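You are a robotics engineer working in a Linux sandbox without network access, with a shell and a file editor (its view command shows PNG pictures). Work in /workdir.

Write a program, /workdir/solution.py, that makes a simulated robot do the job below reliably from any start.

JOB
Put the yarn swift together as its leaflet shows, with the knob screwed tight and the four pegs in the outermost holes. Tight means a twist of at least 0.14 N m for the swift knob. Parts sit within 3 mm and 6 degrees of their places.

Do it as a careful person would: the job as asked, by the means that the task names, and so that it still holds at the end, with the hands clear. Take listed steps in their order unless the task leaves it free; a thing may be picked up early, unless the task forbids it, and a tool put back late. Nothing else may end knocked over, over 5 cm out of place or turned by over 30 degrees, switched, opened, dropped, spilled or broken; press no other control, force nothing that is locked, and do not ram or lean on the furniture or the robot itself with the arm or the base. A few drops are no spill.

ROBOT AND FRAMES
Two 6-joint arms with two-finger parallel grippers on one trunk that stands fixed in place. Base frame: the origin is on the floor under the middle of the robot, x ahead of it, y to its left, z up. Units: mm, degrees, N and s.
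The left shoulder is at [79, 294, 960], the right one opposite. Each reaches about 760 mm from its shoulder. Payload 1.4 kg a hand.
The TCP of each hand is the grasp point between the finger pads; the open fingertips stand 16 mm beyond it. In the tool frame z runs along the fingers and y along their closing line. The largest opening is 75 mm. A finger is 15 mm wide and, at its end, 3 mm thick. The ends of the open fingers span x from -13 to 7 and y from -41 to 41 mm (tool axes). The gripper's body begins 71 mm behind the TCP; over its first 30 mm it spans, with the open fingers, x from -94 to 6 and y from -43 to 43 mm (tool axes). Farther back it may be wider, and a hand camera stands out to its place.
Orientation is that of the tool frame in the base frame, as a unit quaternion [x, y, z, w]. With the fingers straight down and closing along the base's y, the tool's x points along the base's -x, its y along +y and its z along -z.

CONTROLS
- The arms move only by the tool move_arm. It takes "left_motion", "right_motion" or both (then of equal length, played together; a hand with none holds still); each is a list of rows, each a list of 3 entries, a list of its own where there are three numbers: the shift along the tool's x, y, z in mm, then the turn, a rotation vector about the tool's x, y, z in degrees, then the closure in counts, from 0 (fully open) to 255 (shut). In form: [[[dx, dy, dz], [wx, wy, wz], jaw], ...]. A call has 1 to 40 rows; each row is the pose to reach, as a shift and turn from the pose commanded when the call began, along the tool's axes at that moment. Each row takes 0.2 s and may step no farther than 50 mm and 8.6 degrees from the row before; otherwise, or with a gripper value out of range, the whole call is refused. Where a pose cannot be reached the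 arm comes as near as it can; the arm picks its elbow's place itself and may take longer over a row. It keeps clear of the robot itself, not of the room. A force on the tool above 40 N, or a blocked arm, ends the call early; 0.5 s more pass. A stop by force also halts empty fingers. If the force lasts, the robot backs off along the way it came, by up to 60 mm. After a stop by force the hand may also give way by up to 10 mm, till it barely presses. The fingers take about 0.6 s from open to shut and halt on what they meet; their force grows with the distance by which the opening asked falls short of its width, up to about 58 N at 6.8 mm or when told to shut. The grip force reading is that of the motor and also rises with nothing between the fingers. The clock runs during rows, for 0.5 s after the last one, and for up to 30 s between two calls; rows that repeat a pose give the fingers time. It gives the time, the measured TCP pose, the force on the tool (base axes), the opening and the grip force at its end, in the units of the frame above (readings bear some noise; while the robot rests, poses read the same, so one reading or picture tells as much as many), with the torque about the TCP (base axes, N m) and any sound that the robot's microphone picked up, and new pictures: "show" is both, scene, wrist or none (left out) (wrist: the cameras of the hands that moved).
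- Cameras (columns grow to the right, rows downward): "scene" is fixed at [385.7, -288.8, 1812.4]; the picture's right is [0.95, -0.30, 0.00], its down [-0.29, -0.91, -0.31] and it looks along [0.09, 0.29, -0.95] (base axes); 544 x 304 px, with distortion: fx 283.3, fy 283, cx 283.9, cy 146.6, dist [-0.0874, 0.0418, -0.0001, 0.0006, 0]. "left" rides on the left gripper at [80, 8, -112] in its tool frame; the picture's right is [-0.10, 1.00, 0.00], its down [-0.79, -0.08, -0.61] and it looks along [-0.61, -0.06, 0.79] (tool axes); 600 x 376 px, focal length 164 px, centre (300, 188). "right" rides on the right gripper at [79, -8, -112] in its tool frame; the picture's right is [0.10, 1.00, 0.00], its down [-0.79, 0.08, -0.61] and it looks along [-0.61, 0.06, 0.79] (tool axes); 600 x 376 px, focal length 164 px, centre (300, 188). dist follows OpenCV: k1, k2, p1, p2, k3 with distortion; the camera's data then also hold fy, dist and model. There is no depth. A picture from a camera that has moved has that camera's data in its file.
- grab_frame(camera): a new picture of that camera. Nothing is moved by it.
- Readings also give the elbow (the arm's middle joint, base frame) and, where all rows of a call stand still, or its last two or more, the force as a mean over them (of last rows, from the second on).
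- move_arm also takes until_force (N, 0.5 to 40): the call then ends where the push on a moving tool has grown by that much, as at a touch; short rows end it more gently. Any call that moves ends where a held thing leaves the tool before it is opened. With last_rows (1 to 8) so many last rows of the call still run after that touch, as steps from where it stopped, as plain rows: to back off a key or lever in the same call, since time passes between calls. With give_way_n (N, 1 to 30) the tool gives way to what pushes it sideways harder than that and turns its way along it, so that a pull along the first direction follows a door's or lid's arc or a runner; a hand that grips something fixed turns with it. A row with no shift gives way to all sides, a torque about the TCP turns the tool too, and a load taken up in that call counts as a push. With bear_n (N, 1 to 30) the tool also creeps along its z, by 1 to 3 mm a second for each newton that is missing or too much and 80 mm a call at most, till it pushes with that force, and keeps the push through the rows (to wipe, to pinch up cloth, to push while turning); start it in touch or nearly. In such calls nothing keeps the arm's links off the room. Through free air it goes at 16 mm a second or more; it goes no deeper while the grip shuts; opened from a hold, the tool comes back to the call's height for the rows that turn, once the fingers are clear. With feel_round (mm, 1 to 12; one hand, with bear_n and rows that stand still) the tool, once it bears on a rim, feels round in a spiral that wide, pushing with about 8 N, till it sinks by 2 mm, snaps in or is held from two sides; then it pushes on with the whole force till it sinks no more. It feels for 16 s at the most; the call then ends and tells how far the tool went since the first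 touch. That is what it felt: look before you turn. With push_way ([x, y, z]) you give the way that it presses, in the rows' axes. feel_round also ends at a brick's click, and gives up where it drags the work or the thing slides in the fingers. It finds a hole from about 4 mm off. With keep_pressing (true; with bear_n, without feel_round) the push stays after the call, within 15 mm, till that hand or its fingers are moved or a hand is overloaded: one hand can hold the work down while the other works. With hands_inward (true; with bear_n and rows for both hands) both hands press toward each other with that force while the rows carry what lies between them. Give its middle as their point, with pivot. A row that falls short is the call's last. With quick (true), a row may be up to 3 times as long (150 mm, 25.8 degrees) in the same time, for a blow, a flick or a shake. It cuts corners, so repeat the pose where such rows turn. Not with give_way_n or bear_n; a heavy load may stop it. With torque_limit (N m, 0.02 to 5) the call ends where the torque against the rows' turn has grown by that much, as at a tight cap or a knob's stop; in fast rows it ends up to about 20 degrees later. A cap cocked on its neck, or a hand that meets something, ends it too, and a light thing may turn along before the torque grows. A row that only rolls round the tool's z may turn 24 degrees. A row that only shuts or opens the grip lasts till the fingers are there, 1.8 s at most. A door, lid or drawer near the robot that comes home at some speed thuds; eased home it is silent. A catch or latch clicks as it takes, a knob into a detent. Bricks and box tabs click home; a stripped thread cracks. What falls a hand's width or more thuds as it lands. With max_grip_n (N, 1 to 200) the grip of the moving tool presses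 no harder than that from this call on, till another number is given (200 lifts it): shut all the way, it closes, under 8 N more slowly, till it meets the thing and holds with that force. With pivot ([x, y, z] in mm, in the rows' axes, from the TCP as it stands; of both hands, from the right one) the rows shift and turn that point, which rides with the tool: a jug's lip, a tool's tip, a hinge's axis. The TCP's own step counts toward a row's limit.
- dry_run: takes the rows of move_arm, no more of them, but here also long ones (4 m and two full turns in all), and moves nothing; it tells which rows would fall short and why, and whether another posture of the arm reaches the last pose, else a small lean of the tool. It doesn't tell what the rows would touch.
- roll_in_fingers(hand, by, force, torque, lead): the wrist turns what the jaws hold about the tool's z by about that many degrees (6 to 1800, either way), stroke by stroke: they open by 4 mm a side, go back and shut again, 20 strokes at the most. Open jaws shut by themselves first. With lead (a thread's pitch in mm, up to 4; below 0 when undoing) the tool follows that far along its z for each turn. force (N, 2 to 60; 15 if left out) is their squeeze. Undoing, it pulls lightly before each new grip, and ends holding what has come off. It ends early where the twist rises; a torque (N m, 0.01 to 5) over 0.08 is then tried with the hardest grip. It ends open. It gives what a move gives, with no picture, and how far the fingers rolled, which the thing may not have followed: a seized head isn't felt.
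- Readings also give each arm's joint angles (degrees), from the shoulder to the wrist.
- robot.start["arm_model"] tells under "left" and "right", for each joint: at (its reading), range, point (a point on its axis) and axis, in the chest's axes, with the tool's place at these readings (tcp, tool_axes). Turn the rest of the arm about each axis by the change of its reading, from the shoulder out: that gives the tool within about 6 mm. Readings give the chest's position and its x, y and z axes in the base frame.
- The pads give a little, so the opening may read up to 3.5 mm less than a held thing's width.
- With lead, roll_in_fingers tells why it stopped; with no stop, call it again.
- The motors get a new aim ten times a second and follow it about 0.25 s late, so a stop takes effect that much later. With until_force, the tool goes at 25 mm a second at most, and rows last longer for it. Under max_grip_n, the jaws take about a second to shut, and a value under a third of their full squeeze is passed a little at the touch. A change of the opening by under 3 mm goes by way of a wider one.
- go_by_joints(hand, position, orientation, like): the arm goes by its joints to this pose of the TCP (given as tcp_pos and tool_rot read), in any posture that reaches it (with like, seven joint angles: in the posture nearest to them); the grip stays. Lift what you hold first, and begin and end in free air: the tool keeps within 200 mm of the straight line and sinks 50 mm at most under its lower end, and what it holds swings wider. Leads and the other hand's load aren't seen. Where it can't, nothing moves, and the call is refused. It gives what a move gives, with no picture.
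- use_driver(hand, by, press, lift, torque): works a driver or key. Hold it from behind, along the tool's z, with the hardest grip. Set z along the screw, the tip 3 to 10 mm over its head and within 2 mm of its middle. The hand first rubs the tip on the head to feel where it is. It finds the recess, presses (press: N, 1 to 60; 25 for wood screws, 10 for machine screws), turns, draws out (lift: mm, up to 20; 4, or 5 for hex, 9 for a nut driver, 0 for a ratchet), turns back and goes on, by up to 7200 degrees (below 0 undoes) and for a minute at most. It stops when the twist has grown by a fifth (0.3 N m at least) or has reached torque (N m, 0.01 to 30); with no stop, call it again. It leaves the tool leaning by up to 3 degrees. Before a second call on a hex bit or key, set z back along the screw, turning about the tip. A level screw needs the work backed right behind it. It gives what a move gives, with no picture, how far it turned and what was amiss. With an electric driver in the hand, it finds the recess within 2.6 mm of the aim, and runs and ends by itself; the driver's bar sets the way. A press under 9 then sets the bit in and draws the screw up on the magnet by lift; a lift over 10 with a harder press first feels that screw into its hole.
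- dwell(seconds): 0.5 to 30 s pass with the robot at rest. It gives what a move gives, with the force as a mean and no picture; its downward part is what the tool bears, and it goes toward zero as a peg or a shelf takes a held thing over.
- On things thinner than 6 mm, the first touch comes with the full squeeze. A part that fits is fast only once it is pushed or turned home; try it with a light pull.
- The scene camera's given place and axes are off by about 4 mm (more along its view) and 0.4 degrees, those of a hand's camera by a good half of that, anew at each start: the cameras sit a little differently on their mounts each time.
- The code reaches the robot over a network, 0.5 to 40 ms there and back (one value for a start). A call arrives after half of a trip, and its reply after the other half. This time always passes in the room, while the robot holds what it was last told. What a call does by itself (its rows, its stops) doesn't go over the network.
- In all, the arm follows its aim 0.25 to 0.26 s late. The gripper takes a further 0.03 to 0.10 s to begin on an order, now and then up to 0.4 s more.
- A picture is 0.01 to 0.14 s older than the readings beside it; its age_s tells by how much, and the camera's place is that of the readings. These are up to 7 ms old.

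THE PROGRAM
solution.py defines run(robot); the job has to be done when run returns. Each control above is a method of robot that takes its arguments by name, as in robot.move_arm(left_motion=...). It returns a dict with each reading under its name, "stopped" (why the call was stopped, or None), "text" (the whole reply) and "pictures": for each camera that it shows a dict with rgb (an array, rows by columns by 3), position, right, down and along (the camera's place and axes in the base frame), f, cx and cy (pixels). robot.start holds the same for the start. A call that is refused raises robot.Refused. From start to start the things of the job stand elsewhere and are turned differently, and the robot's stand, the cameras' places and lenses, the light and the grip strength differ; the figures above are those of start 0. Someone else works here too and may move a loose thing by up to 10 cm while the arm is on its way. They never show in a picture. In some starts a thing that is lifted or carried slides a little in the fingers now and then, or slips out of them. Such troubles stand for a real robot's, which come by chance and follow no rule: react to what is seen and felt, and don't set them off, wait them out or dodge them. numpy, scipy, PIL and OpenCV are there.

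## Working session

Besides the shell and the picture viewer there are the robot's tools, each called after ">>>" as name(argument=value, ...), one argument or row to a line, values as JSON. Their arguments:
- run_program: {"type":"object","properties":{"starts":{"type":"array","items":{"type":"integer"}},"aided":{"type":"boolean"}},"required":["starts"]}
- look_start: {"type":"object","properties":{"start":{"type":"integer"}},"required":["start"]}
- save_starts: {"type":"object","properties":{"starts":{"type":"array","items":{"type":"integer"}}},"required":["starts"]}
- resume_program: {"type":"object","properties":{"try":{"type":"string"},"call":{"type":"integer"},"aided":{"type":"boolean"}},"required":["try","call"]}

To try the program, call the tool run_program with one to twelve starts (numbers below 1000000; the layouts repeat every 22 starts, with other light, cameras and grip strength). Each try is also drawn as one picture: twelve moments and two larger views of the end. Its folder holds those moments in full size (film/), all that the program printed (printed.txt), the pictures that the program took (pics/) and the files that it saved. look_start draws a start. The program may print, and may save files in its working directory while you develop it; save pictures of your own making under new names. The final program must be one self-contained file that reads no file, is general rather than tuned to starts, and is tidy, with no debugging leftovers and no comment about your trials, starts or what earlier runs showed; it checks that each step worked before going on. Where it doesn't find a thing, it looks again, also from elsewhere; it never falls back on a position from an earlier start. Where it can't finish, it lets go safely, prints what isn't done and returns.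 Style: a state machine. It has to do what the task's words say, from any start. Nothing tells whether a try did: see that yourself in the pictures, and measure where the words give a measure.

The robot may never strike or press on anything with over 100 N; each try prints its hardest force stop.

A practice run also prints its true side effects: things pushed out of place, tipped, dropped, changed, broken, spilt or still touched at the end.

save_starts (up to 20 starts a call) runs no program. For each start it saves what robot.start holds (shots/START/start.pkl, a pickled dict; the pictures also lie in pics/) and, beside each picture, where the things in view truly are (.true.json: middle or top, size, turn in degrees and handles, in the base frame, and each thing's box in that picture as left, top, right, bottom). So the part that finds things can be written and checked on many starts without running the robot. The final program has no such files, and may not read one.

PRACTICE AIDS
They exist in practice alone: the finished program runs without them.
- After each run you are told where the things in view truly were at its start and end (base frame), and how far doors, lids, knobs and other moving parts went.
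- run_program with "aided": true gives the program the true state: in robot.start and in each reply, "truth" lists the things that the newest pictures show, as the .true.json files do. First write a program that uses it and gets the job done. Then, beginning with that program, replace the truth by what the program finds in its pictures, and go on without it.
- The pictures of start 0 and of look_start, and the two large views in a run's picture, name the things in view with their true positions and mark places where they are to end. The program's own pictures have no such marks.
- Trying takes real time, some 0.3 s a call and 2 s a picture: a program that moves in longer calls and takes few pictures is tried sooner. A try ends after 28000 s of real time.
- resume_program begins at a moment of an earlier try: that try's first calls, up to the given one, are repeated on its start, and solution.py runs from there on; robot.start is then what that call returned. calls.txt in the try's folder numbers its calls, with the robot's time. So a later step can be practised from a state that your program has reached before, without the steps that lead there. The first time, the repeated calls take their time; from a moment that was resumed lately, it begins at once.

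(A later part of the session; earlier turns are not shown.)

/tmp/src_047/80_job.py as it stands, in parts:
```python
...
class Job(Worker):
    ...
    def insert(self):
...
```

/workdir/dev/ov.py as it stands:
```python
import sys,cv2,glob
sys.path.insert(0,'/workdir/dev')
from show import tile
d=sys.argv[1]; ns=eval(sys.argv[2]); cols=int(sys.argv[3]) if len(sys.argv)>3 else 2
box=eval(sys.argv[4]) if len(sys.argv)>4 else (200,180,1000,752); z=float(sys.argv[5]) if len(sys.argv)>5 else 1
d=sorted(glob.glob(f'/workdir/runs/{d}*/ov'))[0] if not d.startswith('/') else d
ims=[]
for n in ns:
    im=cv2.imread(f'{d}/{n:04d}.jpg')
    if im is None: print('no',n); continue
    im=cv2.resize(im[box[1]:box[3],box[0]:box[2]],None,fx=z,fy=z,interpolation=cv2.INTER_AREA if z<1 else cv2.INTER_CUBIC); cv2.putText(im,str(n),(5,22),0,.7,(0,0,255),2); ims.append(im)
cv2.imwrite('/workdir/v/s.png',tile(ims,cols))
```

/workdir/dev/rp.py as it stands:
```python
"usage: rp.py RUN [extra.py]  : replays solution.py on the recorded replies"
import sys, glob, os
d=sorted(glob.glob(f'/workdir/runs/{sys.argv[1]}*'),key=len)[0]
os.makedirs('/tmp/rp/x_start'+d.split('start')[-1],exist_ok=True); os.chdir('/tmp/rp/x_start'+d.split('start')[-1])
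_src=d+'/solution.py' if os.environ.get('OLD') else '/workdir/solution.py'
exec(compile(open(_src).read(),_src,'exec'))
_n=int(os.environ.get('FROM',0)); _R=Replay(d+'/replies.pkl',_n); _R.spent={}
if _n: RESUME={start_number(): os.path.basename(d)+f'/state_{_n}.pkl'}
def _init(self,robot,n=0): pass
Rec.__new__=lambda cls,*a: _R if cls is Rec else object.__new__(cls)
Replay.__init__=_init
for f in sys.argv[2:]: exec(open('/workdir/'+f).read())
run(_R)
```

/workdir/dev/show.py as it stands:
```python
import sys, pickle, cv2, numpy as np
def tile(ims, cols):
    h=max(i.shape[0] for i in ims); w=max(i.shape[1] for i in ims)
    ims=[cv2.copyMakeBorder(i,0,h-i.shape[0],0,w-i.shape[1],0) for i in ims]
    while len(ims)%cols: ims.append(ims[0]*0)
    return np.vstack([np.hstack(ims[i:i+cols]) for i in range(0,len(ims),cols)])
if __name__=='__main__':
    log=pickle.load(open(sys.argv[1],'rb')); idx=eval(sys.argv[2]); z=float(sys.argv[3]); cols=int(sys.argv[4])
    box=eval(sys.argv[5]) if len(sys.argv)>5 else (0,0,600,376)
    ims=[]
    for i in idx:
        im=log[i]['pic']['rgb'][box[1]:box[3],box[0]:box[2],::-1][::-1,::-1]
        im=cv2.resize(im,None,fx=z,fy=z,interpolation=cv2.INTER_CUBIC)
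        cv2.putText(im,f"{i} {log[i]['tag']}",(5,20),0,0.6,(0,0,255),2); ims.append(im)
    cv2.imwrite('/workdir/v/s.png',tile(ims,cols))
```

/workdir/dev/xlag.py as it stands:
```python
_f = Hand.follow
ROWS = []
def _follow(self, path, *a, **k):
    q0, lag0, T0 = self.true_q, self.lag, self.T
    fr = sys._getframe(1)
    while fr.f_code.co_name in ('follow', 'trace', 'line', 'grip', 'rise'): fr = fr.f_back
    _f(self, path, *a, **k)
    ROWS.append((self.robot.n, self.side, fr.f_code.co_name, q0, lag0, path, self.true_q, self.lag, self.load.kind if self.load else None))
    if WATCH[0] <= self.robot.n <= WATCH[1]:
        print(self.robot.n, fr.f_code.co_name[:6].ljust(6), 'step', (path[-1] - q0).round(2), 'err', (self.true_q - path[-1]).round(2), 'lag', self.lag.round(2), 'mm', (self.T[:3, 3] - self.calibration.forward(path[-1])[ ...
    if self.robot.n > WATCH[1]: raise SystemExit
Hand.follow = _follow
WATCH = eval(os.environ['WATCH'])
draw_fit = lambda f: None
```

```bash
cd /workdir; dev/ex 045_start20 21 60 200; dev/ex 047_start55 21 62 200; dev/ex 045_start19 21 140 200 | cut -c1-170
```

```text
  21 r pick      0.84 [ 410. -373.  771.] F[ 1. -0.  4.] w35.5 foot 0.73/64 [ 418.7 -408.7  758.6] y-76.9 t4.1
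== 21 t56.8 insert foot
  24 r hover     0.85 [446. -44. 864.] F[ 0.  0. -0.] w35.5 foot 0.81/54 [472.6 -17.2 854.6] y45.4 t0.5 miss[0.5 0.1 0.1][-0.7  0.4 95.6]
  26 r hover     0.78 [446. -44. 852.] F[-0. -1. -1.] w35.5 foot 0.79/52 [472.1 -16.9 842.2] y45.5 t0.1 miss[0.1 0.1 0.2][-1.  -0.  83.2]
  28 r hover     0.77 [446. -44. 846.] F[ 0. -1. -0.] w35.5 foot 0.74/52 [472.4 -17.4 836.7] y45.4 t0.3 miss[ 0.3 -0.1  0.2][-0.2 -0.3 77.7]
  30 r sink      0.80 [447. -44. 834.] F[0. 0. 0.] w35.5 foot 0.73/51 [473.  -16.9 825. ] y45.2 t0.2 miss[ 0.2 -0.   0.2][-0.1  0.4 66. ]
  32 r hover     0.69 [476. -16. 827.] F[1. 1. 6.] w35.5 foot 0.88/51 [502.8  12.  824.1] y46.1 t9.9 miss[ 9.9 -1.   0.6][ 0.9 44.7 65.3]
  34 r hover     0.70 [478. -15. 825.] F[-1.  2.  7.] w35.5 foot 0.84/51 [504.9  13.1 822.9] y46.3 t10.5 miss[10.5 -1.2  0.8][ 1.8 46.  64.1]
  36 r hover     0.68 [482. -13. 823.] F[-2.  1.  8.] w35.5 foot 0.86/52 [508.1  15.3 821.3] y46.9 t11.4 miss[11.3 -1.3  1.7][ 2.3 47.4 62.5]
  38 r hover     0.68 [482. -12. 823.] F[-0.  1.  7.] w35.5 foot 0.90/52 [509.3  16.  820.9] y46.1 t11.3 miss[11.3 -1.1  0.9][ 2.8 47.2 62.1]
  40 r hover     0.69 [483. -12. 823.] F[0. 2. 9.] w35.5 foot 0.86/52 [510.   15.9 820.9] y45.8 t11.2 miss[11.1 -1.   0.5][ 3.4 47.1 62. ]
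  43 r sink      0.57 [487. -10. 810.] F[-0.  2. 10.] w35.5 foot 0.74/49 [513.9  17.8 808.5] y45.9 t11.2 miss[11.1 -1.5  0.6][ 4.8 51.3 49.7]
  46 r hover     0.83 [451. -41. 864.] F[-0.  0.  0.] w35.5 foot 0.83/53 [476.9 -14.  854.9] y45.5 t0.3 miss[ 0.2 -0.2  1. ][-1.2  9.3 95.9]
  48 r hover     0.82 [444. -47. 849.] F[ 3.  2. -0.] w35.5 foot 0.79/52 [470.7 -20.1 840.2] y44.8 t0.4 miss[-0.3 -0.2  0.5][-1.2  0.3 81.2]
  50 r sink      0.81 [446. -49. 833.] F[2. 1. 0.] w35.5 foot 0.74/50 [472.5 -22.1 824.6] y44.3 t0.4 miss[ 0.3 -0.2 -0.1][ 1.6  0.3 65.6]
  52 r hover     0.76 [444. -48. 792.] F[ 0. -0.  1.] w35.5 foot 0.68/58 [471.  -21.2 783.5] y44.3 t0.4 miss[0.3 0.3 0. ][-0.1 -0.3 24.5]
  54 r hover     0.77 [444. -48. 789.] F[-2. -2.  0.] w35.5 foot 0.67/58 [471.3 -21.9 781.1] y44.1 t0.4 miss[ 0.3  0.1 -0.1][ 0.7 -0.8 22.1]
  56 r hover     0.78 [444. -48. 783.] F[-3. -2. -0.] w35.5 foot 0.69/59 [471.  -22.  774.1] y44.1 t0.6 miss[-0.6 -0.1 -0.1][ 0.4 -1.2 15.1]
  58 r sink      0.82 [444. -48. 770.] F[-1. -2.  2.] w35.5 foot 0.74/57 [471.2 -21.5 760.9] y44.2 t0.5 miss[ 0.2 -0.4  0.2][ 0.2 -0.8  1.9]
== 59 t138.3 verify foot
  60 r verify    0.84 [446. -46. 769.] F[-1. -1.  1.] w47.4 foot 0.76/63 [471.5 -21.2 759.4] y44.2 t0.2
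  21 r pick      0.87 [ 430. -297.  767.] F[-0.  0.  2.] w35.5 foot 0.89/64 [ 451.6 -328.3  759. ] y-55.0 t0.0
== 21 t53.2 insert foot
  24 r hover     0.78 [448.  43. 864.] F[1. 0. 0.] w35.5 foot 0.74/56 [475.3  69.8 855.2] y45.1 t0.2 miss[ 0.1 -0.2  0.3][-1.9 -0.2 96.2]
  26 r hover     0.79 [448.  43. 849.] F[-0.  1. -0.] w35.5 foot 0.79/56 [475.9  70.4 839.6] y44.9 t0.4 miss[0.2 0.3 0.3][-1.9  0.5 80.6]
  28 r hover     0.79 [450.  41. 847.] F[1. 1. 1.] w35.5 foot 0.73/57 [477.5  68.5 837.5] y44.7 t0.5 miss[0.4 0.3 0. ][ 0.6  0.5 78.5]
  30 r sink      0.81 [451.  41. 832.] F[2. 0. 0.] w35.5 foot 0.65/52 [478.7  67.6 821.6] y44.4 t0.8 miss[-0.8 -0.1 -0.2][ 2.2  0.3 62.6]
  32 r hover     0.66 [476.  65. 828.] F[1. 1. 6.] w35.5 foot 0.89/52 [504.1  93.1 824.8] y44.8 t8.7 miss[ 8.7 -0.3  0.1][ 1.9 39.8 65.9]
  34 r hover     0.67 [478.  67. 826.] F[0. 0. 6.] w35.5 foot 0.86/51 [506.2  94.8 823.8] y44.8 t10.3 miss[10.3 -0.7 -0.1][ 2.5 40.6 64.9]
  36 r hover     0.67 [479.  69. 825.] F[-2. -1.  7.] w35.5 foot 0.88/51 [507.3  96.4 823. ] y44.8 t10.6 miss[10.5 -0.8 -0.1][ 2.4 41.5 64.2]
  38 r hover     0.66 [480.  70. 825.] F[-1. -1.  7.] w35.5 foot 0.88/51 [508.3  97.5 822.6] y45.0 t10.8 miss[10.8 -0.6  0.4][ 2.2 41.7 63.8]
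  40 r hover     0.64 [481.  71. 824.] F[1. 0. 6.] w35.5 foot 0.88/51 [509.1  99.  822. ] y44.9 t10.9 miss[10.8 -0.6  0.3][ 1.7 42.  63.2]
  43 r sink      0.65 [485.  77. 821.] F[-2. -2. 10.] w35.5 foot 0.82/51 [513.3 104.6 819.6] y44.6 t12.3 miss[12.3 -0.5  0.9][ 1.1 41.4 60.8]
  46 r hover     0.79 [450.  50. 857.] F[1. 0. 0.] w35.5 foot 0.72/55 [477.9  76.6 846. ] y43.8 t1.7 miss[-1.7  0.4 -0.9][-4.4  8.6 87. ]
  48 r hover     0.80 [445.  37. 843.] F[ 2.  3. -1.] w35.5 foot 0.69/54 [472.4  63.9 832.3] y44.4 t1.3 miss[-1.3  0.1 -0.2][ 0.8 -4.2 73.3]
  50 r hover     0.81 [446.  37. 844.] F[ 3.  3. -1.] w35.5 foot 0.70/54 [473.3  64.4 834.1] y44.4 t0.6 miss[-0.6  0.1 -0.2][ 1.1 -3.1 75.1]
  52 r hover     0.81 [447.  38. 845.] F[ 1.  1. -2.] w35.5 foot 0.69/54 [474.7  65.5 835. ] y44.8 t0.2 miss[-0.2 -0.   0.2][ 1.3 -1.3 76. ]
  54 r hover     0.81 [446.  42. 845.] F[-1. -1. -2.] w35.5 foot 0.74/55 [473.4  69.  835.5] y44.8 t0.0 miss[-0.  -0.   0.2][-2.   0.4 76.5]
  57 r sink      0.80 [446.  41. 831.] F[-0. -0.  1.] w35.5 foot 0.64/51 [473.9  67.9 821.1] y44.6 t0.5 miss[-0.4 -0.1  0.1][-0.9 -0.1 62.1]
  59 r hover     0.79 [447.  40. 790.] F[1. 1. 1.] w35.5 foot 0.70/56 [474.7  66.6 781. ] y44.5 t0.3 miss[0.3 0.  0. ][ 0.6 -0.4 22. ]
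  61 r hover     0.79 [447.  39. 789.] F[-2. -3.  1.] w35.5 foot 0.68/56 [474.9  66.3 779.2] y44.5 t0.2 miss[0.1 0.1 0.2][ 0.7 -0.6 20.2]
  21 r pick      0.92 [ 550. -523.  763.] F[-6.  3.  1.] w52.0 foot 0.87/81 [ 508.7 -509.1  756.2] y-19.2 t6.8
  23 r pick      0.91 [ 551. -524.  764.] F[ 1. -0. -0.] w35.5 foot 0.81/60 [ 510.1 -508.8  756.4] y-18.8 t6.7
== 23 t56.9 insert foot
  26 r hover     0.93 [503. -45. 862.] F[2. 0. 1.] w35.5 foot 0.83/50 [472.6 -75.4 852.9] y45.2 t0.3 miss[ 0.1 -0.2  0.3][ 0.8  0.2 93.9]
  28 r hover     0.93 [503. -44. 852.] F[-1. -2.  0.] w35.5 foot 0.81/51 [472.9 -75.  843. ] y45.2 t0.4 miss[ 0.3 -0.2  0.4][ 0.8  0.7 84. ]
  30 r hover     0.93 [502. -44. 844.] F[-2. -1. -1.] w35.5 foot 0.80/51 [472.1 -74.3 835.3] y44.9 t0.1 miss[ 0.1 -0.   0.1][-0.2  0.6 76.3]
  32 r sink      0.92 [503. -44. 834.] F[0. 0. 1.] w35.5 foot 0.91/50 [472.4 -74.  824.9] y44.9 t0.3 miss[ 0.3 -0.2  0. ][-0.2  1.2 65.9]
  34 r hover     0.84 [501. -45. 793.] F[-0.  0.  0.] w35.5 foot 0.71/39 [470.6 -75.1 786.3] y44.6 t2.6 miss[-2.6 -0.1 -0.3][-0.7 -1.4 27.3]
  36 r hover     0.85 [501. -44. 786.] F[ 4.  4. -2.] w35.5 foot 0.72/35 [470.6 -74.8 777.3] y44.8 t0.4 miss[-0.4  0.1  0. ][-1.  -1.  18.3]
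  38 r sink      0.83 [501. -44. 778.] F[-1. -1.  5.] w35.5 foot 0.67/34 [470.6 -74.7 769.9] y44.9 t0.3 miss[-0.2  0.2  0.1][-1.1 -1.  10.9]
  39   wiggle [-5.1  1.8  3.2] F[ 3.9  2.6 -1.9]
  41 r sink      0.78 [499. -46. 769.] F[-0. -0.  4.] w35.5 foot 0.53/31 [468.4 -76.4 761.7] y44.6 t0.7 miss[-0.7  0.1  0.2][-1.  -1.2  2.7]
  42   wiggle [-1.6  1.   3.1] F[3.3 0.9 0.8]
  44 r sink      0.80 [499. -46. 770.] F[2. 0. 2.] w35.5 foot 0.61/30 [467.2 -76.5 764.6] y44.4 t0.4 miss[-0.3  0.1 -0.1][-0.7 -1.8  5.6]
  46 r hover     0.84 [498. -46. 783.] F[-0. -0. -3.] w35.5 foot 0.71/32 [467.  -77.3 776.8] y44.3 t1.5 miss[-1.5  0.1 -0.1][-0.4 -2.  17.8]
  48 r sink      0.80 [498. -46. 769.] F[-1. -1.  4.] w35.5 foot 0.59/31 [466.8 -76.8 762.9] y44.4 t0.5 miss[0.5 0.  0.1][-0.9 -1.7  3.9]
  49   wiggle [-1.1 -1.2  5.2] F[ 2.3  0.5 -0.5]
  51 r sink      0.83 [501. -47. 770.] F[-2. -1.  3.] w35.5 foot 0.73/29 [469.4 -78.  764.8] y44.1 t0.8 miss[-0.7 -0.2  0.1][ 0.9 -1.9  5.8]
  52   wiggle [-2.4 -0.5  5.3] F[0.8 0.  0.4]
  54 r sink      0.82 [501. -47. 770.] F[ 1. -1.  3.] w35.5 foot 0.68/28 [469.2 -77.8 764.3] y44.2 t0.6 miss[-0.6 -0.1  0.1][ 0.9 -1.8  5.3]
  56 r hover     0.84 [499. -46. 783.] F[ 1. -1. -2.] w35.5 foot 0.64/34 [467.9 -76.4 777.5] y44.1 t0.3 miss[0.3 0.1 0.1][-1.1 -1.5 18.5]
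  58 r sink      0.83 [500. -46. 777.] F[-3. -3.  6.] w35.5 foot 0.57/32 [468.1 -76.3 771.1] y43.8 t1.1 miss[-1.1  0.3 -0. ][-1.1 -1.9 12.1]
  59   wiggle [-5.3 -0.5  6.2] F[ 2.5  0.8 -1.3]
  61 r sink      0.83 [501. -47. 769.] F[-0. -0.  2.] w35.5 foot 0.71/29 [469.2 -77.3 762.7] y43.9 t0.5 miss[0.4 0.1 0.2][ 0.9 -1.6  3.7]
  62   wiggle [-3.6  0.2  6.4] F[2.6 0.1 2.3]
  64 r sink      0.80 [499. -46. 770.] F[-0. -2.  4.] w35.5 foot 0.57/30 [467.7 -76.6 765.5] y43.7 t1.0 miss[-1.   0.1 -0.1][-0.7 -2.   6.5]
  66 r hover     0.83 [499. -47. 781.] F[ 0.  0. -2.] w35.5 foot 0.66/33 [466.9 -77.4 775.4] y43.7 t0.7 miss[-0.7  0.1 -0. ][-0.9 -2.1 16.4]
  68 r sink      0.83 [499. -46. 777.] F[-4. -1.  6.] w35.5 foot 0.60/32 [467.1 -76.6 771. ] y43.8 t0.7 miss[-0.7  0.1  0.1][-1.  -1.8 12. ]
  69   wiggle [-5.9 -0.1  5.4] F[ 4.2  1.4 -1.9]
  71 r sink      0.80 [499. -47. 768.] F[-0. -1.  1.] w35.5 foot 0.57/30 [467.2 -77.3 761.9] y43.8 t0.8 miss[ 0.8 -0.1  0.1][-0.4 -1.6  2.9]
  72   wiggle [-1.9 -1.   5. ] F[3.  1.2 1.2]
  74 r sink      0.83 [500. -48. 770.] F[-3. -2.  3.] w35.5 foot 0.66/29 [468.4 -78.  764.9] y43.6 t0.9 miss[-0.9 -0.1  0.2][ 1.  -1.9  5.9]
!! 74 foot/insert: the foot does not go down the bolt ['thread']
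== 74 t160.5 recover foot
== 74 t160.5 insert foot
  76 r hover     0.85 [499. -48. 781.] F[ 3.  0. -2.] w35.5 foot 0.79/33 [466.9 -78.1 774.6] y43.6 t1.8 miss[-1.8 -0.1  0.1][ 0.2 -2.3 15.6]
  78 r sink      0.84 [499. -47. 777.] F[ 1. -1.  8.] w35.5 foot 0.68/32 [467.4 -77.  771. ] y43.7 t0.8 miss[ 0.8 -0.   0.2][ 0.2 -1.4 12. ]
  79   wiggle [-6.6 -1.5  6.9] F[ 3.5  0.6 -1.5]
  81 r sink      0.84 [497. -49. 770.] F[-0. -1.  4.] w35.5 foot 0.61/28 [465.3 -79.4 764.3] y43.4 t1.0 miss[-1.  -0.2  0.2][ 0.7 -1.8  5.3]
  82   wiggle [-3.6  0.9  4.9] F[ 3.   2.1 -0.2]
  84 r sink      0.81 [495. -48. 770.] F[-2. -2.  3.] w35.5 foot 0.61/30 [463.5 -78.6 764.4] y43.3 t0.7 miss[-0.7  0.2 -0.1][-0.8 -1.8  5.4]
  86 r hover     0.85 [494. -49. 784.] F[ 0. -1. -3.] w35.5 foot 0.73/32 [462.3 -79.3 776.9] y43.4 t1.4 miss[-1.4  0.3 -0. ][-1.  -1.8 17.9]
  88 r sink      0.84 [495. -49. 777.] F[-1. -1.  6.] w35.5 foot 0.66/31 [462.9 -79.  770.6] y43.4 t0.2 miss[0.2 0.1 0.2][-0.9 -1.3 11.6]
  89   wiggle [-5.6 -0.5  5.9] F[ 4.3  1.7 -1.8]
  91 r sink      0.80 [494. -51. 770.] F[-2. -1.  3.] w35.5 foot 0.58/30 [461.9 -81.5 764.2] y43.1 t0.8 miss[-0.8 -0.1  0.1][-0.7 -1.7  5.2]
  92   wiggle [-3.   0.   5.2] F[ 2.8  0.4 -0.3]
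  94 r sink      0.81 [494. -52. 769.] F[ 0. -1.  4.] w35.5 foot 0.60/30 [461.2 -82.6 764.9] y42.8 t0.5 miss[ 0.5 -0.  -0.2][-0.7 -2.   5.9]
  96 r hover     0.86 [493. -53. 781.] F[ 0. -0. -3.] w35.5 foot 0.65/34 [460.7 -83.2 776.2] y42.8 t0.9 miss[-0.9  0.2 -0.2][-0.7 -2.2 17.2]
  98 r sink      0.83 [494. -52. 776.] F[-2. -1.  6.] w35.5 foot 0.71/30 [461.8 -82.1 770.7] y42.9 t1.3 miss[-1.3  0.2 -0.1][-1.2 -1.4 11.7]
  99   wiggle [-6.1 -1.   5.8] F[ 4.2  0.9 -0.7]
 101 r sink      0.82 [492. -56. 770.] F[-0. -1.  4.] w35.5 foot 0.70/28 [460.5 -85.8 763.6] y42.9 t1.2 miss[-1.2 -0.1  0. ][ 0.7 -1.5  4.6]
 102   wiggle [-3.6 -0.6  3.8] F[3.1 1.2 1.6]
 104 r sink      0.82 [491. -57. 769.] F[-2. -2.  4.] w35.5 foot 0.64/28 [459.2 -86.8 763.3] y43.0 t0.9 miss[-0.9  0.2 -0. ][ 0.7 -1.5  4.3]
 106 r hover     0.87 [490. -57. 783.] F[ 1.  0. -2.] w35.5 foot 0.84/32 [458.2 -86.9 775.8] y42.9 t1.0 miss[-1.   0.1  0. ][ 0.2 -1.9 16.8]
 108 r sink      0.85 [491. -56. 777.] F[ 1. -1.  8.] w35.5 foot 0.69/30 [458.7 -86.  770.1] y42.9 t0.4 miss[ 0.4 -0.2  0.1][ 0.1 -1.2 11.1]
 109   wiggle [-6.6 -0.4  5.2] F[ 3.8  1.9 -1.5]
 111 r sink      0.80 [489. -57. 769.] F[-1. -1.  1.] w35.5 foot 0.59/30 [457.5 -87.2 762.5] y42.8 t0.4 miss[-0.4 -0.2  0.1][-0.3 -1.4  3.5]
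 112   wiggle [-2.7 -0.   4. ] F[2.7 2.5 0.5]
 114 r sink      0.83 [489. -58. 769.] F[-1. -0.  4.] w35.5 foot 0.64/28 [457.4 -88.1 763.2] y42.8 t1.0 miss[-1.  0.  0.][ 0.8 -1.5  4.2]
!! 114 foot/insert: the foot does not go down the bolt ['thread']
== 114 t243.6 recover foot
== 116 t246.9 fetch foot
 116   planned foot r c 1.9 off -39 z19 pitch 40 roll  0 seat 0
 118 r pick      0.81 [ 432. -110.  820.] F[-1.  0.  1.] w51.5 foot 0.77/71 [458.2 -87.7 762. ] y43.2 t1.7
 120 r pick      0.78 [ 430. -114.  797.] F[ 1. -0.  2.] w51.5 foot 0.67/60 [458.3 -87.6 761.8] y43.0 t1.5
 122 r pick      0.72 [ 430. -115.  771.] F[0. 1. 2.] w51.5 foot 0.59/45 [458.4 -87.5 761.7] y43.0 t1.5
 124 r pick      0.69 [ 428. -115.  769.] F[-1. -1.  1.] w51.5 foot 0.61/42 [458.6 -87.4 761.6] y42.9 t1.5
 126 r pick      0.70 [ 429. -115.  769.] F[-2. -0.  1.] w35.5 foot 0.58/42 [459.2 -87.1 761.6] y42.9 t1.5
== 126 t262.0 insert foot
 128 r hover     0.78 [ 428. -115.  791.] F[-0. -0. -3.] w35.5 foot 0.66/35 [458.7 -87.4 781.7] y42.6 t0.6 miss[-0.6  0.   0. ][ 0.5 -0.4 22.7]
 130 r hover     0.79 [ 429. -115.  790.] F[ 0. -1.  0.] w35.5 foot 0.64/37 [459.6 -87.  783.5] y42.6 t1.8 miss[ 1.8 -0.3  0. ][ 0.9  0.9 24.5]
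 132 r hover     0.75 [ 428. -115.  782.] F[-2. -1. -0.] w35.5 foot 0.67/37 [458.1 -87.3 773.6] y42.6 t0.7 miss[-0.6  0.2  0.1][ 0.1 -0.7 14.6]
 134 r sink      0.73 [ 432. -113.  779.] F[-4. -4. 10.] w35.5 foot 0.57/40 [463.1 -85.  770.7] y42.0 t1.1 miss[ 0.8 -0.7 -2. ][ 1.2  1.1 11.7]
 135   wiggle [-8.1  0.5  3.1] F[ 2.3  1.4 -2.2]
 137 r sink      0.68 [ 428. -116.  769.] F[-2. -2.  6.] w35.5 foot 0.66/44 [458.3 -86.9 760.4] y43.9 t0.8 miss[0.7 0.4 0.2][-0.8 -2.   1.4]
== 138 t283.0 verify foot
 139 r verify    0.71 [ 434. -112.  772.] F[-0. -1.  2.] w47.5 foot 0.62/49 [459.4 -86.9 759.2] y43.6 t0.5
== 140 t285.2 fetch spacer
 140   planned spacer r c 0.2 off  -3 z19 pitch 24 roll  0 seat 6
```

```bash
cd /workdir; ls runs/047_start55/pics | head -40 | tail -22; python - <<'E'
import cv2,glob,numpy as np,sys
sys.path.insert(0,'dev')
from show import tile
ims=[]
for d,ns in (('045_start20',(28,30,32)),('047_start55',(28,30,32))):
    for n in ns:
        im=cv2.imread(f'runs/{d}/ov/{n:04d}.jpg')[280:620,400:820]
        im=cv2.resize(im,None,fx=1.4,fy=1.4,interpolation=cv2.INTER_CUBIC); cv2.putText(im,f'{d} {n}',(5,22),0,.7,(0,0,255),2); ims.append(im)
cv2.imwrite('v/s.png',tile(ims,3))
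E
```

```text
019_right.json
019_right.png
021_right.json
021_right.png
023_right.json
023_right.png
026_right.json
026_right.png
030_right.json
030_right.png
032_right.json
032_right.png
034_right.json
034_right.png
037_right.json
037_right.png
039_right.json
039_right.png
042_right.json
042_right.png
045_right.json
045_right.png
```

View /workdir/v/s.png

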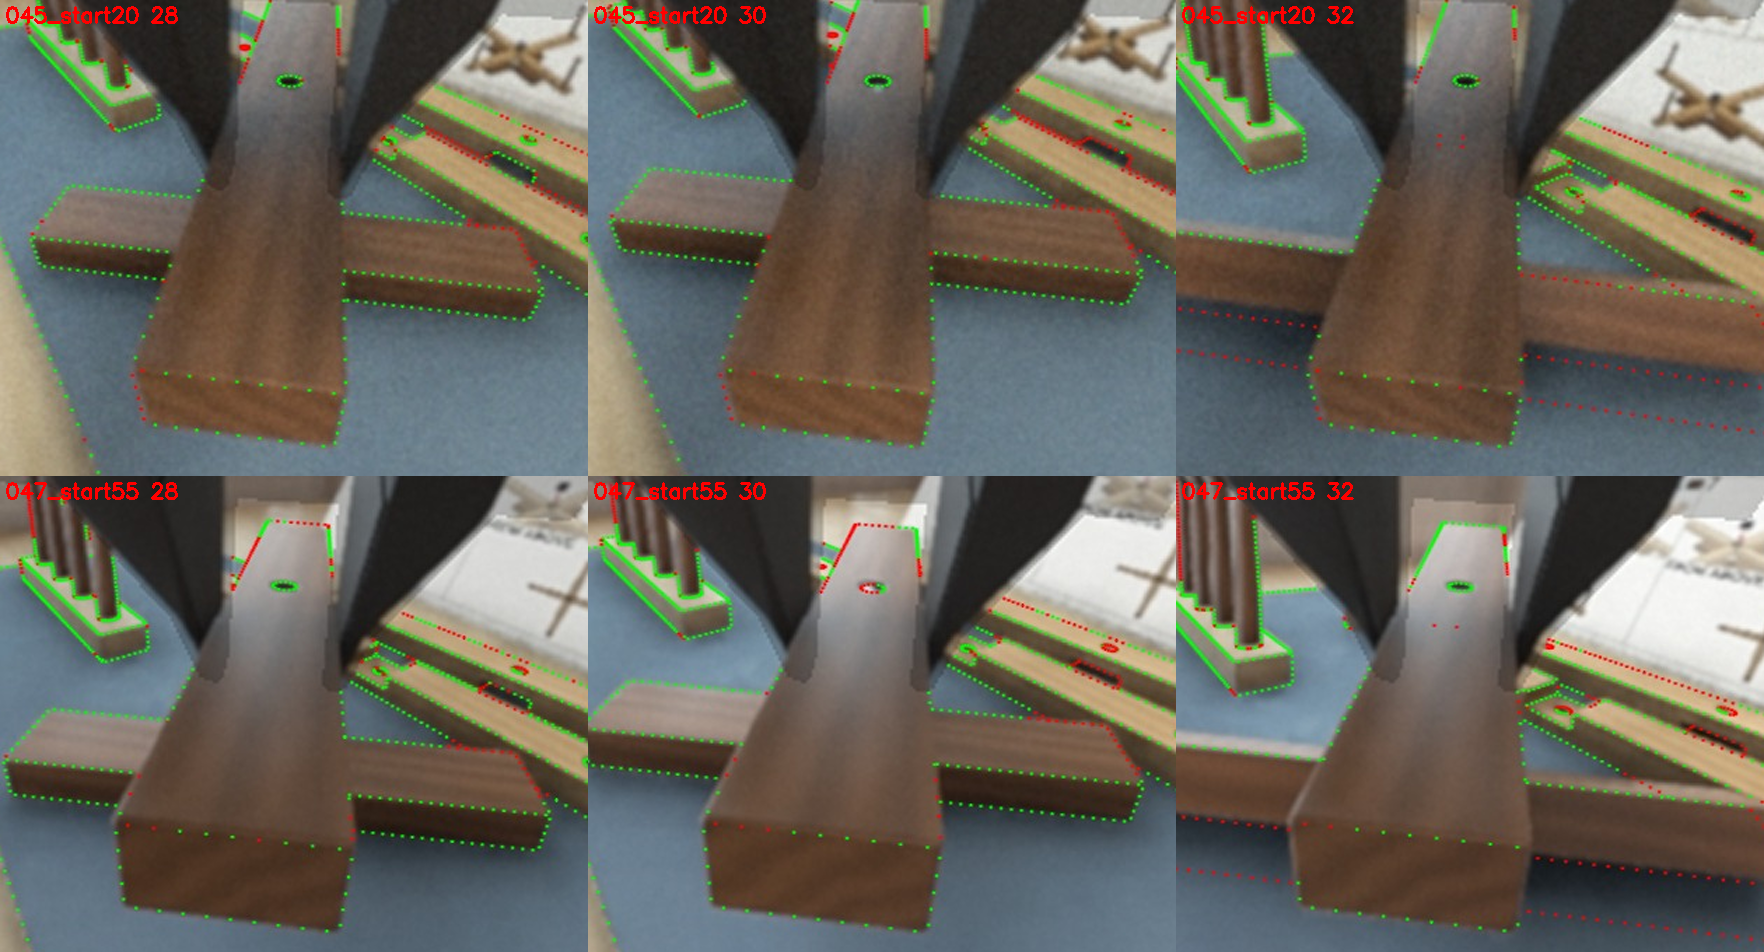

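```bash
cd /workdir; python /tmp/q.py 047_start55 27 33; cat /tmp/q.py; python - <<'E'
import pickle,numpy as np
np.set_printoptions(suppress=True,linewidth=200)
r=pickle.load(open('runs/047_start55/replies.pkl','rb'))
print(type(r), r if not hasattr(r,'__len__') else len(r))
E
cat dev/head.py | head -80
```

```text
27 move_arm right 4 [ 2.2 -4.2  2.4] 66.4 [440.2, 56.7, 855.7] [42.5, 39.7, 0.0, 83.2, 24.1, 88.2, 0.9] [] {'stopped': None}
29 move_arm right 8 [ 8.2  4.  12.2] 68.8 [439.3, 58.4, 841.3] [42.9, 41.2, 0.0, 83.8, 22.3, 88.6, 1.0] [] {'stopped': None}
31 move_arm right 15 [22.1  3.3 33.6] 72.9 [461.4, 82.9, 836.9] [43.1, 42.8, 0.0, 86.5, 8.8, 88.6, 1.1] [] {'stopped': None}
33 move_arm right 23 [9.1 0.3 2.4] 79.1 [463.1, 85.3, 835.3] [43.3, 42.9, 0.0, 87.5, 6.3, 88.9, 1.1] [] {'stopped': None}
import pickle,sys
import numpy as np
np.set_printoptions(suppress=True,precision=1,linewidth=200)
def rr(path):
    with open(path,'rb') as f:
        try:
            while True: yield pickle.load(f)
        except EOFError: return
run,a,b=sys.argv[1],int(sys.argv[2]),int(sys.argv[3])
for n,name,kw,r in rr(f'runs/{run}/replies.pkl'):
    if a<=n<=b and name!='grab_frame':
        side='left' if 'left_motion' in kw else 'right'
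        m=kw.get(side+'_motion')
        print(n,name,side,len(m) if m else kw, np.array(m[-1][0]) if m else '', r['t'], r[side+'_tcp_pos'], r[side+'_joint angles'], [l for l in r['text'].split('\n') if not l.startswith(('left','right','chest','t:')) and l.strip()], {k:v for k,v in r.items() if not k.startswith(('left','right','chest')) and k not in('t','text','pictures')})
<class 'tuple'> 4
# ---- development harness (never part of the final file)
import pickle, json, os, io, sys, time
np.set_printoptions(linewidth=220, suppress=True, precision=2)
_G = globals()
class _P(pickle.Pickler):
    def persistent_id(self, o):
        if isinstance(o, type) and _G.get(o.__name__) is o and o.__module__ == _G['Node'].__module__: return ('cls', o.__name__)
        if isinstance(o, Rec): return ('robot',)
    def reducer_override(self, o):
        t = type(o)
        if _G.get(t.__name__) is t and t.__module__ == _G['Node'].__module__ and not isinstance(o, (Rec, BaseException)):
            return object.__new__, (t,), o.__dict__
        return NotImplemented
class _U(pickle.Unpickler):
    def persistent_load(self, p):
        return _G[p[1]] if p[0] == 'cls' else self.robot
def save_state(obj, name):
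    with open(name, 'wb') as f: _P(f).dump(obj)
def load_state(name, robot):
    u = _U(open(name, 'rb')); u.robot = robot; return u.load()
def _pack(r):
    r = dict(r)
    r['pictures'] = {k: dict(p, rgb=cv2.imencode('.png', p['rgb'])[1]) for k, p in (r.get('pictures') or {}).items()}
    return r
def _unpack(r):
    r = dict(r)
    r['pictures'] = {k: dict(p, rgb=cv2.imdecode(p['rgb'], 1)) for k, p in r['pictures'].items()}
    return r
class Rec:
    "records all replies; counts calls"
    def __init__(self, robot, n=0):
        self.r, self.start, self.Refused, self.n, self.last = robot, robot.start, robot.Refused, n, robot.start
        self.f = open('replies.pkl', 'wb'); pickle.dump((n, 'start', {}, _pack(robot.start)), self.f); self.truth = {}; self.spent = {}
    def __getattr__(self, name):
        def call(**kw):
            t0 = time.time(); r = getattr(self.r, name)(**kw); self.n += 1; self.last = r; self.spent[name] = self.spent.get(name, 0) + time.time() - t0
            pickle.dump((self.n, name, kw, _pack(r)), self.f); self.f.flush()
            for t in r.get('truth') or []: self.truth[t['name']] = t
            if r.get('stopped'): print('  STOP', self.n, r['text'][:300])
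            return r
        return call
def read_replies(path):
    out = []
    with open(path, 'rb') as f:
        try:
            while True: out.append(pickle.load(f))
        except EOFError: return out
class Replay(Rec):
    class Refused(Exception): pass
    def __init__(self, path, n=0):
        self.log = {x[0]: x for x in read_replies(path)}; self.n = max(n, min(self.log)); self.start = self.last = _unpack(self.log[self.n][3]); self.truth = {}
    def __getattr__(self, name):
        def call(**kw):
            self.n += 1
            if self.n not in self.log or self.log[self.n][1] != name: raise SystemExit(f'replay ends at {self.n} {name}')
            self.last = _unpack(self.log[self.n][3])
            for t in self.last.get('truth') or []: self.truth[t['name']] = t
            return self.last
        return call
def overlay(view, things, z=2):
    im = view.rgb.copy(); im[view.hidden > 0] *= .8
    im = cv2.resize(im.astype(np.uint8)[:, :, ::-1], None, fx=z, fy=z, interpolation=cv2.INTER_CUBIC)
    e = view.edges(things)
    if len(e['uv']):
        off, sc = view.measure(e, 2); good = ((abs(off) < 1) & (sc > .25)).any(1)
        for p, g in zip(e['uv'], good):
            cv2.circle(im, tuple(np.round(((p + .5) * z - .5) * 16).astype(int)), 9, (0, 255, 0) if g else (0, 0, 255), -1, cv2.LINE_AA, 4)
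    return im
OVERLAY = [None]
def draw_fit(f):
    if OVERLAY[0] is not None:
        os.makedirs(OVERLAY[0][1], exist_ok=True)
        cv2.imwrite(f'{OVERLAY[0][1]}/{OVERLAY[0][0].n:04d}.jpg', overlay(f.views[-1], f.things)[::-1, ::-1], [1, 92])
_keep = Fit.keep
def _keep2(self):
    _keep(self)
    if not isinstance(self.views[0], FingerView): draw_fit(self)
Fit.keep = _keep2
def true_things(s):
    T = {}
```

```bash
cd /workdir; WATCH="[22,33]" timeout 900 python dev/rp.py 047_start55 dev/xlag.py 2>&1 | tail -8;  OLD=1 WATCH="[22,33]" timeout 900 python dev/rp.py 045_start20 dev/xlag.py 2>&1 | tail -8
```

```text
22 approa step [-0.02 -3.9  -1.32  5.21 -0.01 -0.02] err [-0.01  0.05 -0.11  0.24 -0.12  0.05] lag [-0.25 -1.31 -0.47 -0.19  0.47 -0.  ] mm [-0.3  0.3 -0.1]
23 travel step [ 34.24  14.64 -40.69  10.25 -28.14 -61.57] err [ 0.25 -0.5  -0.17  0.59 -0.14  0.13] lag [ 0.04  0.69  0.3  -1.42 -0.23 -0.44] mm [-2.4  1.7  4.5]
25 hover  step [-0.22  1.15  1.6  -2.69 -0.13  0.19] err [ 0.05  0.09 -0.3   0.42 -0.06 -0.23] lag [-0.18  0.36  0.47 -1.38 -0.22  0.15] mm [-0.5  0.2  0.3]
27 hover  step [-0.07  0.34  0.15 -0.27  0.33  0.01] err [-0.19 -0.36  0.49 -0.57 -0.19  0.05] lag [-0.1   0.7  -0.09 -0.74  0.53  0.11] mm [ 1.  -0.5  1.2]
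29 sink   step [ 0.23  1.46  1.09 -2.14  0.41  0.08] err [-0.12  0.14 -0.63  0.66  0.17  0.03] lag [ 0.13  0.35  0.71 -1.56  0.4   0.13] mm [ 1.4 -0.8  1.4]
31 thread step [ 0.26  3.27  4.85 -8.93 -0.11  0.14] err [-0.01 -1.86 -1.84 -4.75 -0.04  0.09] lag [0.2  2.38 1.94 3.77 0.12 0.24] mm [25.1 23.1 35.4]
33 hover  step [ 0.14  1.94  2.94  3.87  0.22 -0.04] err [ 0.03 -1.97 -1.66 -6.54  0.14  0.04] lag [0.2  2.55 1.78 6.23 0.1  0.28] mm [29.7 27.2 38.9]
22 approa step [ 0.01 -3.49 -1.52  5.01  0.    0.01] err [-0.02 -0.41 -0.09  0.28 -0.06 -0.12] lag [-0.26 -0.88 -0.54 -0.01 -0.12 -0.23] mm [ 0.5 -0.1  2.7]
23 travel step [ 45.     9.11 -30.18   9.25 -18.4  -75.69] err [-0.06 -0.26 -0.19  0.24 -0.23  0.05] lag [ 0.3   0.48  0.29 -0.83 -0.2  -0.33] mm [0.2 0.4 2.8]
25 hover  step [ 0.01  1.28  1.2  -2.07  0.24  0.05] err [ 0.07 -0.38  0.23 -0.12 -0.25 -0.11] lag [ 0.24  0.67 -0.1  -0.48  0.4  -0.12] mm [-0.7  1.   1.9]
27 hover  step [-0.02  0.53  0.58 -1.07  0.23  0.18] err [ 0.06 -0.22  0.24 -0.12  0.05 -0.05] lag [ 0.17  0.7  -0.17 -0.46  0.37  0.15] mm [-0.5  0.1  0.6]
29 sink   step [ 0.03  1.51  1.03 -2.25  0.09  0.27] err [-0.04 -0.43  0.02  0.12 -0.06 -0.07] lag [ 0.21  0.75  0.07 -0.7   0.45  0.33] mm [0.4 0.  3.2]
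31 thread step [ 0.08  4.34  3.55 -7.66  0.14  0.22] err [ 0.23 -2.73 -1.87 -4.9  -1.21 -0.15] lag [0.05 2.98 1.98 4.3  1.73 0.44] mm [29.5 25.9 36. ]
33 hover  step [-0.45  2.84  2.43  4.6   1.15 -0.4 ] err [ 0.6  -2.67 -2.14 -5.67 -1.24  0.28] lag [-0.67  2.94  2.22  5.73  1.83 -0.43] mm [31.3 31.5 38.1]
```

```bash
cd /workdir; dev/lg 047_start46 | cut -c1-260; grep -n "fetch knob" runs/047_start46/log.txt
```

```text
047_start46
0 t0 begin survey: 
board [8. 7.] 0.2 
13 t29.2 fetch foot: (rc1.2off37z19pitch20roll0sea) pick4 >21 hover4 sink hover3 sink wiggle sink
46 t91.9 fetch spacer: (rc0.5off-3z19pitch24roll0sea) pick4 >54 hover3 sink2
68 t127.3 fetch lower: (rc11.6off67z25pitch38roll-15)
68 t127.3 bring_in_reach lower: pull
68 t127.3 fetch lower: (rc11.6off67z25pitch38roll-15) pick4 >76 hover3 sink2
90 t165.7 fetch upper: NONE
90 t165.7 bring_in_reach upper: NONE2 pull10
108 t192.5 fetch upper: (rc5.8off51z23pitch39roll-9se) pick5 >119 hover2 sink hover sink
133 t234.9 fetch washer: (rc0.5off-3z19pitch24roll0sea) pick5 >144 hover3 sink2
158 t266.2 fetch knob: (rc5.2off-2z19pitch18roll0sea) pick4 >166 hover
!! 169 knob/insert: the right arm cannot reach that far ['catch_thread', 'approach', 'hover'] 
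169 t284.6 recover knob:  >169 hover
!! 171 knob/insert: the right arm cannot reach that far ['catch_thread', 'approach', 'hover'] 
171 t286.0 recover knob: 
178 t303.5 fetch knob: (rc7.8off-2z23pitch18roll0sea)
178 t303.5 bring_in_reach knob: (rc3.0off2z23pitch24roll0seat) turn_arms4
189 t325.6 fetch knob: (rc3.0off2z23pitch24roll0seat) pick4 >198 hover4 height3
!! 217 knob/verify: the knob does not sit right [] 
217 t370.0 recover knob: 
217 t370.0 fetch knob: (rc0.8off4z19pitch30roll0seat) pick5 >228 hover2 height3
242 t402.4 screw_down tightening: 16 strokes
364 t662.3 fetch peg1: (lc0.2off-0z90pitch35roll0sea) pick4 >373 hover2 measure2
386 t702.1 fetch peg2: (lc0.4off0z90pitch40roll0seat) pick4 >394 hover3 measure2
409 t739.1 fetch peg3: (lc1.1off-1z90pitch45roll0sea) pick5 >420 hover5 measure2
439 t779.4 fetch peg4: NONE
439 t779.4 bring_in_reach peg4: NONE3 (lc3.4off-1z89pitch60roll0sea) turn_arms4
450 t803.9 fetch peg4: (lc5.0off-1z89pitch60roll0sea) pick4 >459 hover5 measure2
479 t851.6 inspect inspection: turn_arms4
500 t900.9 withdraw inspection: 
END [] {'knob': 3} real 1833 cpu 93 
114:== 158 t266.2 fetch knob
128:== 178 t303.5 fetch knob
136:== 189 t325.6 fetch knob
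154:== 217 t370.0 fetch knob
```

```bash
cd /workdir; dev/lg 047_start52 | cut -c1-200 | tail -12; tail -32 runs/047_start52/log.txt | cut -c1-200
```

```text
343 t673.7 fetch peg2: (lc0.3off-1z90pitch35roll0sea) pick4 >351 hover3 measure2
366 t707.2 fetch peg3: (lc1.0off1z90pitch45roll0seat) pick4 >374 hover4 measure2
391 t746.1 fetch peg4: (lc1.1off1z90pitch45roll0seat) pick4 >399 hover5 measure2
418 t786.6 inspect inspection: turn_arms8
!! 447 inspection/inspect: the peg1 does not show in its place [] 
447 t842.0 recover inspection: 
447 t842.0 inspect inspection: turn_arms16
!! 497 inspection/inspect: the peg2 does not show in its place [] 
497 t926.9 recover inspection: 
499 t930.6 inspect inspection: turn_arms4
519 t972.8 withdraw inspection: 
END [] {'inspection': 2} real 2442 cpu 92 
 452 l turn_arms 0.81 [467.  -6. 831.] F[0. 2. 1.] w45.9 lower 0.91/38 [476.4  67.5 800.4] y-102.2 t0.1
 458 l turn_arms 0.82 [507.   5. 841.] F[ 0. -1. -1.] w40.9 lower 0.93/45 [476.5  68.1 800.4] y-62.6 t0.1
 458   turn_arms 41 skew 15.9
 460 l turn_arms 0.86 [507.   4. 850.] F[ 0. -1. -1.] w45.9 lower 0.99/42 [476.3  68.3 800.4] y-58.0 t0.3
 462 l turn_arms 0.85 [516.   6. 833.] F[0. 0. 2.] w45.9 lower 0.93/40 [476.7  68.3 800.4] y-57.6 t0.3
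 468 l turn_arms 0.87 [531.  21. 845.] F[-2.  0. -2.] w40.9 lower 0.95/46 [477.1  68.7 800.4] y-43.7 t0.2
 468   turn_arms 16 skew -3.0
 470 l turn_arms 0.81 [405.  -9. 855.] F[ 2. -2. -0.] w45.9 lower 0.76/59 [477.3  68.1 800.4] y-39.8 t0.1
 472 l turn_arms 0.87 [409. -14. 833.] F[ 0. -0.  1.] w45.9 lower 0.77/39 [477.2  68.  800.4] y-39.8 t0.1
 478 l turn_arms 0.85 [404.  -9. 844.] F[-0.  0. -2.] w40.9 lower 0.80/56 [477.   68.3 800.4] y-41.4 t0.1
 478   turn_arms -3 skew -4.3
 480 l turn_arms 0.85 [405. -10. 850.] F[-1.  2. -2.] w45.9 lower 0.79/51 [477.1  68.1 800.4] y-41.4 t0.1
 482 l turn_arms 0.88 [406. -11. 833.] F[-0.  0.  1.] w45.9 lower 0.76/44 [477.1  67.9 800.4] y-41.3 t0.1
 488 l turn_arms 0.89 [399.  -5. 846.] F[-0. -0. -1.] w40.9 lower 0.78/50 [476.4  68.7 800.4] y-49.4 t0.1
 488   turn_arms -4 skew 3.5
 490 l overlook  0.85 [420. 338. 972.] F[3. 0. 1.] w75.0
 492 l overlook  0.82 [440. 238. 946.] F[ 2.  1. -0.] w75.0
 495 r overlook  0.89 [ 420. -240.  969.] F[-3. -2. -1.] w74.7
 497 r overlook  0.87 [ 440. -141.  946.] F[3. 1. 0.] w74.7
!! 497 inspection/inspect: the peg2 does not show in its place []
== 497 t926.9 recover inspection
== 499 t930.6 inspect inspection
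 502 l turn_arms 0.95 [509. 164. 855.] F[ 0. -0.  1.] w45.9 lower 0.84/36 [476.8  67.6 800.4] y-18.0 t0.1
 504 l turn_arms 0.94 [507. 166. 831.] F[ 1. -1.  1.] w45.9 lower 0.81/42 [476.8  67.6 800.4] y-17.9 t0.1
 510 l turn_arms 0.90 [551. 140. 844.] F[-0.  1. -1.] w40.9 lower 0.97/33 [477.3  67.2 800.4] y-43.8 t0.1
 510   turn_arms -28 skew -0.6
 512 l overlook  0.90 [423. 338. 969.] F[ 3. -0.  1.] w75.0
 514 l overlook  0.87 [440. 239. 947.] F[ 3. -1.  1.] w75.0
 517 r overlook  0.90 [ 418. -241.  970.] F[-4. -1. -2.] w74.7
 519 r overlook  0.87 [ 440. -141.  946.] F[3. 1. 1.] w74.7
== 519 t972.8 withdraw inspection
END [] {'inspection': 2} real 2442 cpu 92
```

```bash
cd /workdir; dev/ex 047_start52 399 455 200; python dev/ov.py 047_start52 "[442,447,492,497]" 2 "(0,100,1200,752)" .75
```

```text
 399 l pick      0.96 [478. 400. 843.] F[0. 0. 2.] w13.9 peg 0.91/38 [479.5 399.3 816. ] y-89.8 t0.1
== 399 t759.4 insert peg4
 402 l hover     0.85 [669. 122. 922.] F[ 2. -0.  0.] w13.9 peg 0.90/44 [668.4 120.6 895. ] y-149.8 t0.5 miss[ 0.2  0.4 -0.3][-0.9 -0.3 38.4]
 404 l hover     0.86 [668. 122. 906.] F[ 4. -0.  1.] w13.9 peg 0.94/43 [667.4 120.4 879.7] y-149.8 t0.4 miss[ 0.3  0.3 -0.4][-1.6 -0.4 23.1]
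 406 l hover     0.85 [667. 121. 903.] F[ 6. -1.  0.] w13.9 peg 0.96/42 [667.  120.3 876.1] y-149.6 t0.3 miss[ 0.2  0.2 -0.3][-1.8 -0.1 19.5]
 408 l hover     0.85 [667. 122. 902.] F[ 1. -0.  0.] w13.9 peg 0.96/41 [667.  121.2 875.2] y-149.2 t0.2 miss[0.2 0.2 0.2][-1.5  0.4 18.6]
 410 l hover     0.85 [669. 122. 903.] F[ 3. -0. -0.] w13.9 peg 0.96/41 [668.7 120.4 876.3] y-149.3 t0.1 miss[-0.1 -0.   0.1][-0.  -1.3 19.7]
 413 l measure   0.83 [669. 125. 894.] F[-11.   3.  -0.] w13.9 upper 0.63/71 [476.8  68.4 800.6] y15.9 t0.3 miss[ 0.1  0.1 -0.3][-0.1  0.3 10. ]
 415 l measure   0.85 [669. 123. 882.] F[0. 1. 1.] w13.9 upper 0.67/79 [476.8  68.  800.6] y15.7 t0.4 miss[ 0.2 -0.5  0.1][-0.2  0.5  0.3]
== 416 t784.5 verify peg4
 417 l verify    0.86 [669. 124. 879.] F[2. 0. 1.] w26.0 peg 1.00/59 [669.  122.4 856.3] y-149.3 t0.1
== 418 t786.6 inspect inspection
 420 l turn_arms 0.83 [496.  -4. 856.] F[-0. -1.  2.] w46.2 lower 0.93/53 [476.3  67.7 800.4] y-74.8 t0.2
 422 l turn_arms 0.80 [496.  -4. 832.] F[ 0. -0.  1.] w46.2 lower 0.98/40 [476.2  67.9 800.4] y-74.6 t0.2
 428 l turn_arms 0.85 [525.  17. 845.] F[-2.  0. -2.] w41.2 lower 0.95/46 [477.   68.4 800.4] y-48.7 t0.2
 428   turn_arms 28 skew 2.9
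 430 l turn_arms 0.88 [397.  -0. 853.] F[ 1. -1. -1.] w46.2 lower 0.75/51 [476.7  68.4 800.4] y-48.7 t0.1
 432 l turn_arms 0.90 [396.  -2. 832.] F[-0. -0.  1.] w46.2 lower 0.83/37 [476.7  68.1 800.4] y-48.7 t0.1
 438 l turn_arms 0.78 [399.  -5. 848.] F[-0.  0. -1.] w41.2 lower 0.56/44 [476.6  68.7 800.4] y-45.3 t0.1
 438   turn_arms 3 skew -1.0
 440 l overlook  0.91 [421. 338. 971.] F[ 1.  0. -1.] w75.0
 442 l overlook  0.90 [440. 241. 945.] F[4. 0. 1.] w75.0
 445 r overlook  0.82 [ 420. -240.  971.] F[-4. -0. -2.] w74.7
 447 r overlook  0.87 [ 440. -141.  946.] F[4. 1. 1.] w74.7
!! 447 inspection/inspect: the peg1 does not show in its place []
== 447 t842.0 recover inspection
== 447 t842.0 inspect inspection
 450 l turn_arms 0.82 [477.  -5. 852.] F[-4.  2.  1.] w45.9 lower 0.99/40 [476.7  67.4 800.4] y-97.6 t0.1
 452 l turn_arms 0.81 [467.  -6. 831.] F[0. 2. 1.] w45.9 lower 0.91/38 [476.4  67.5 800.4] y-102.2 t0.1
```

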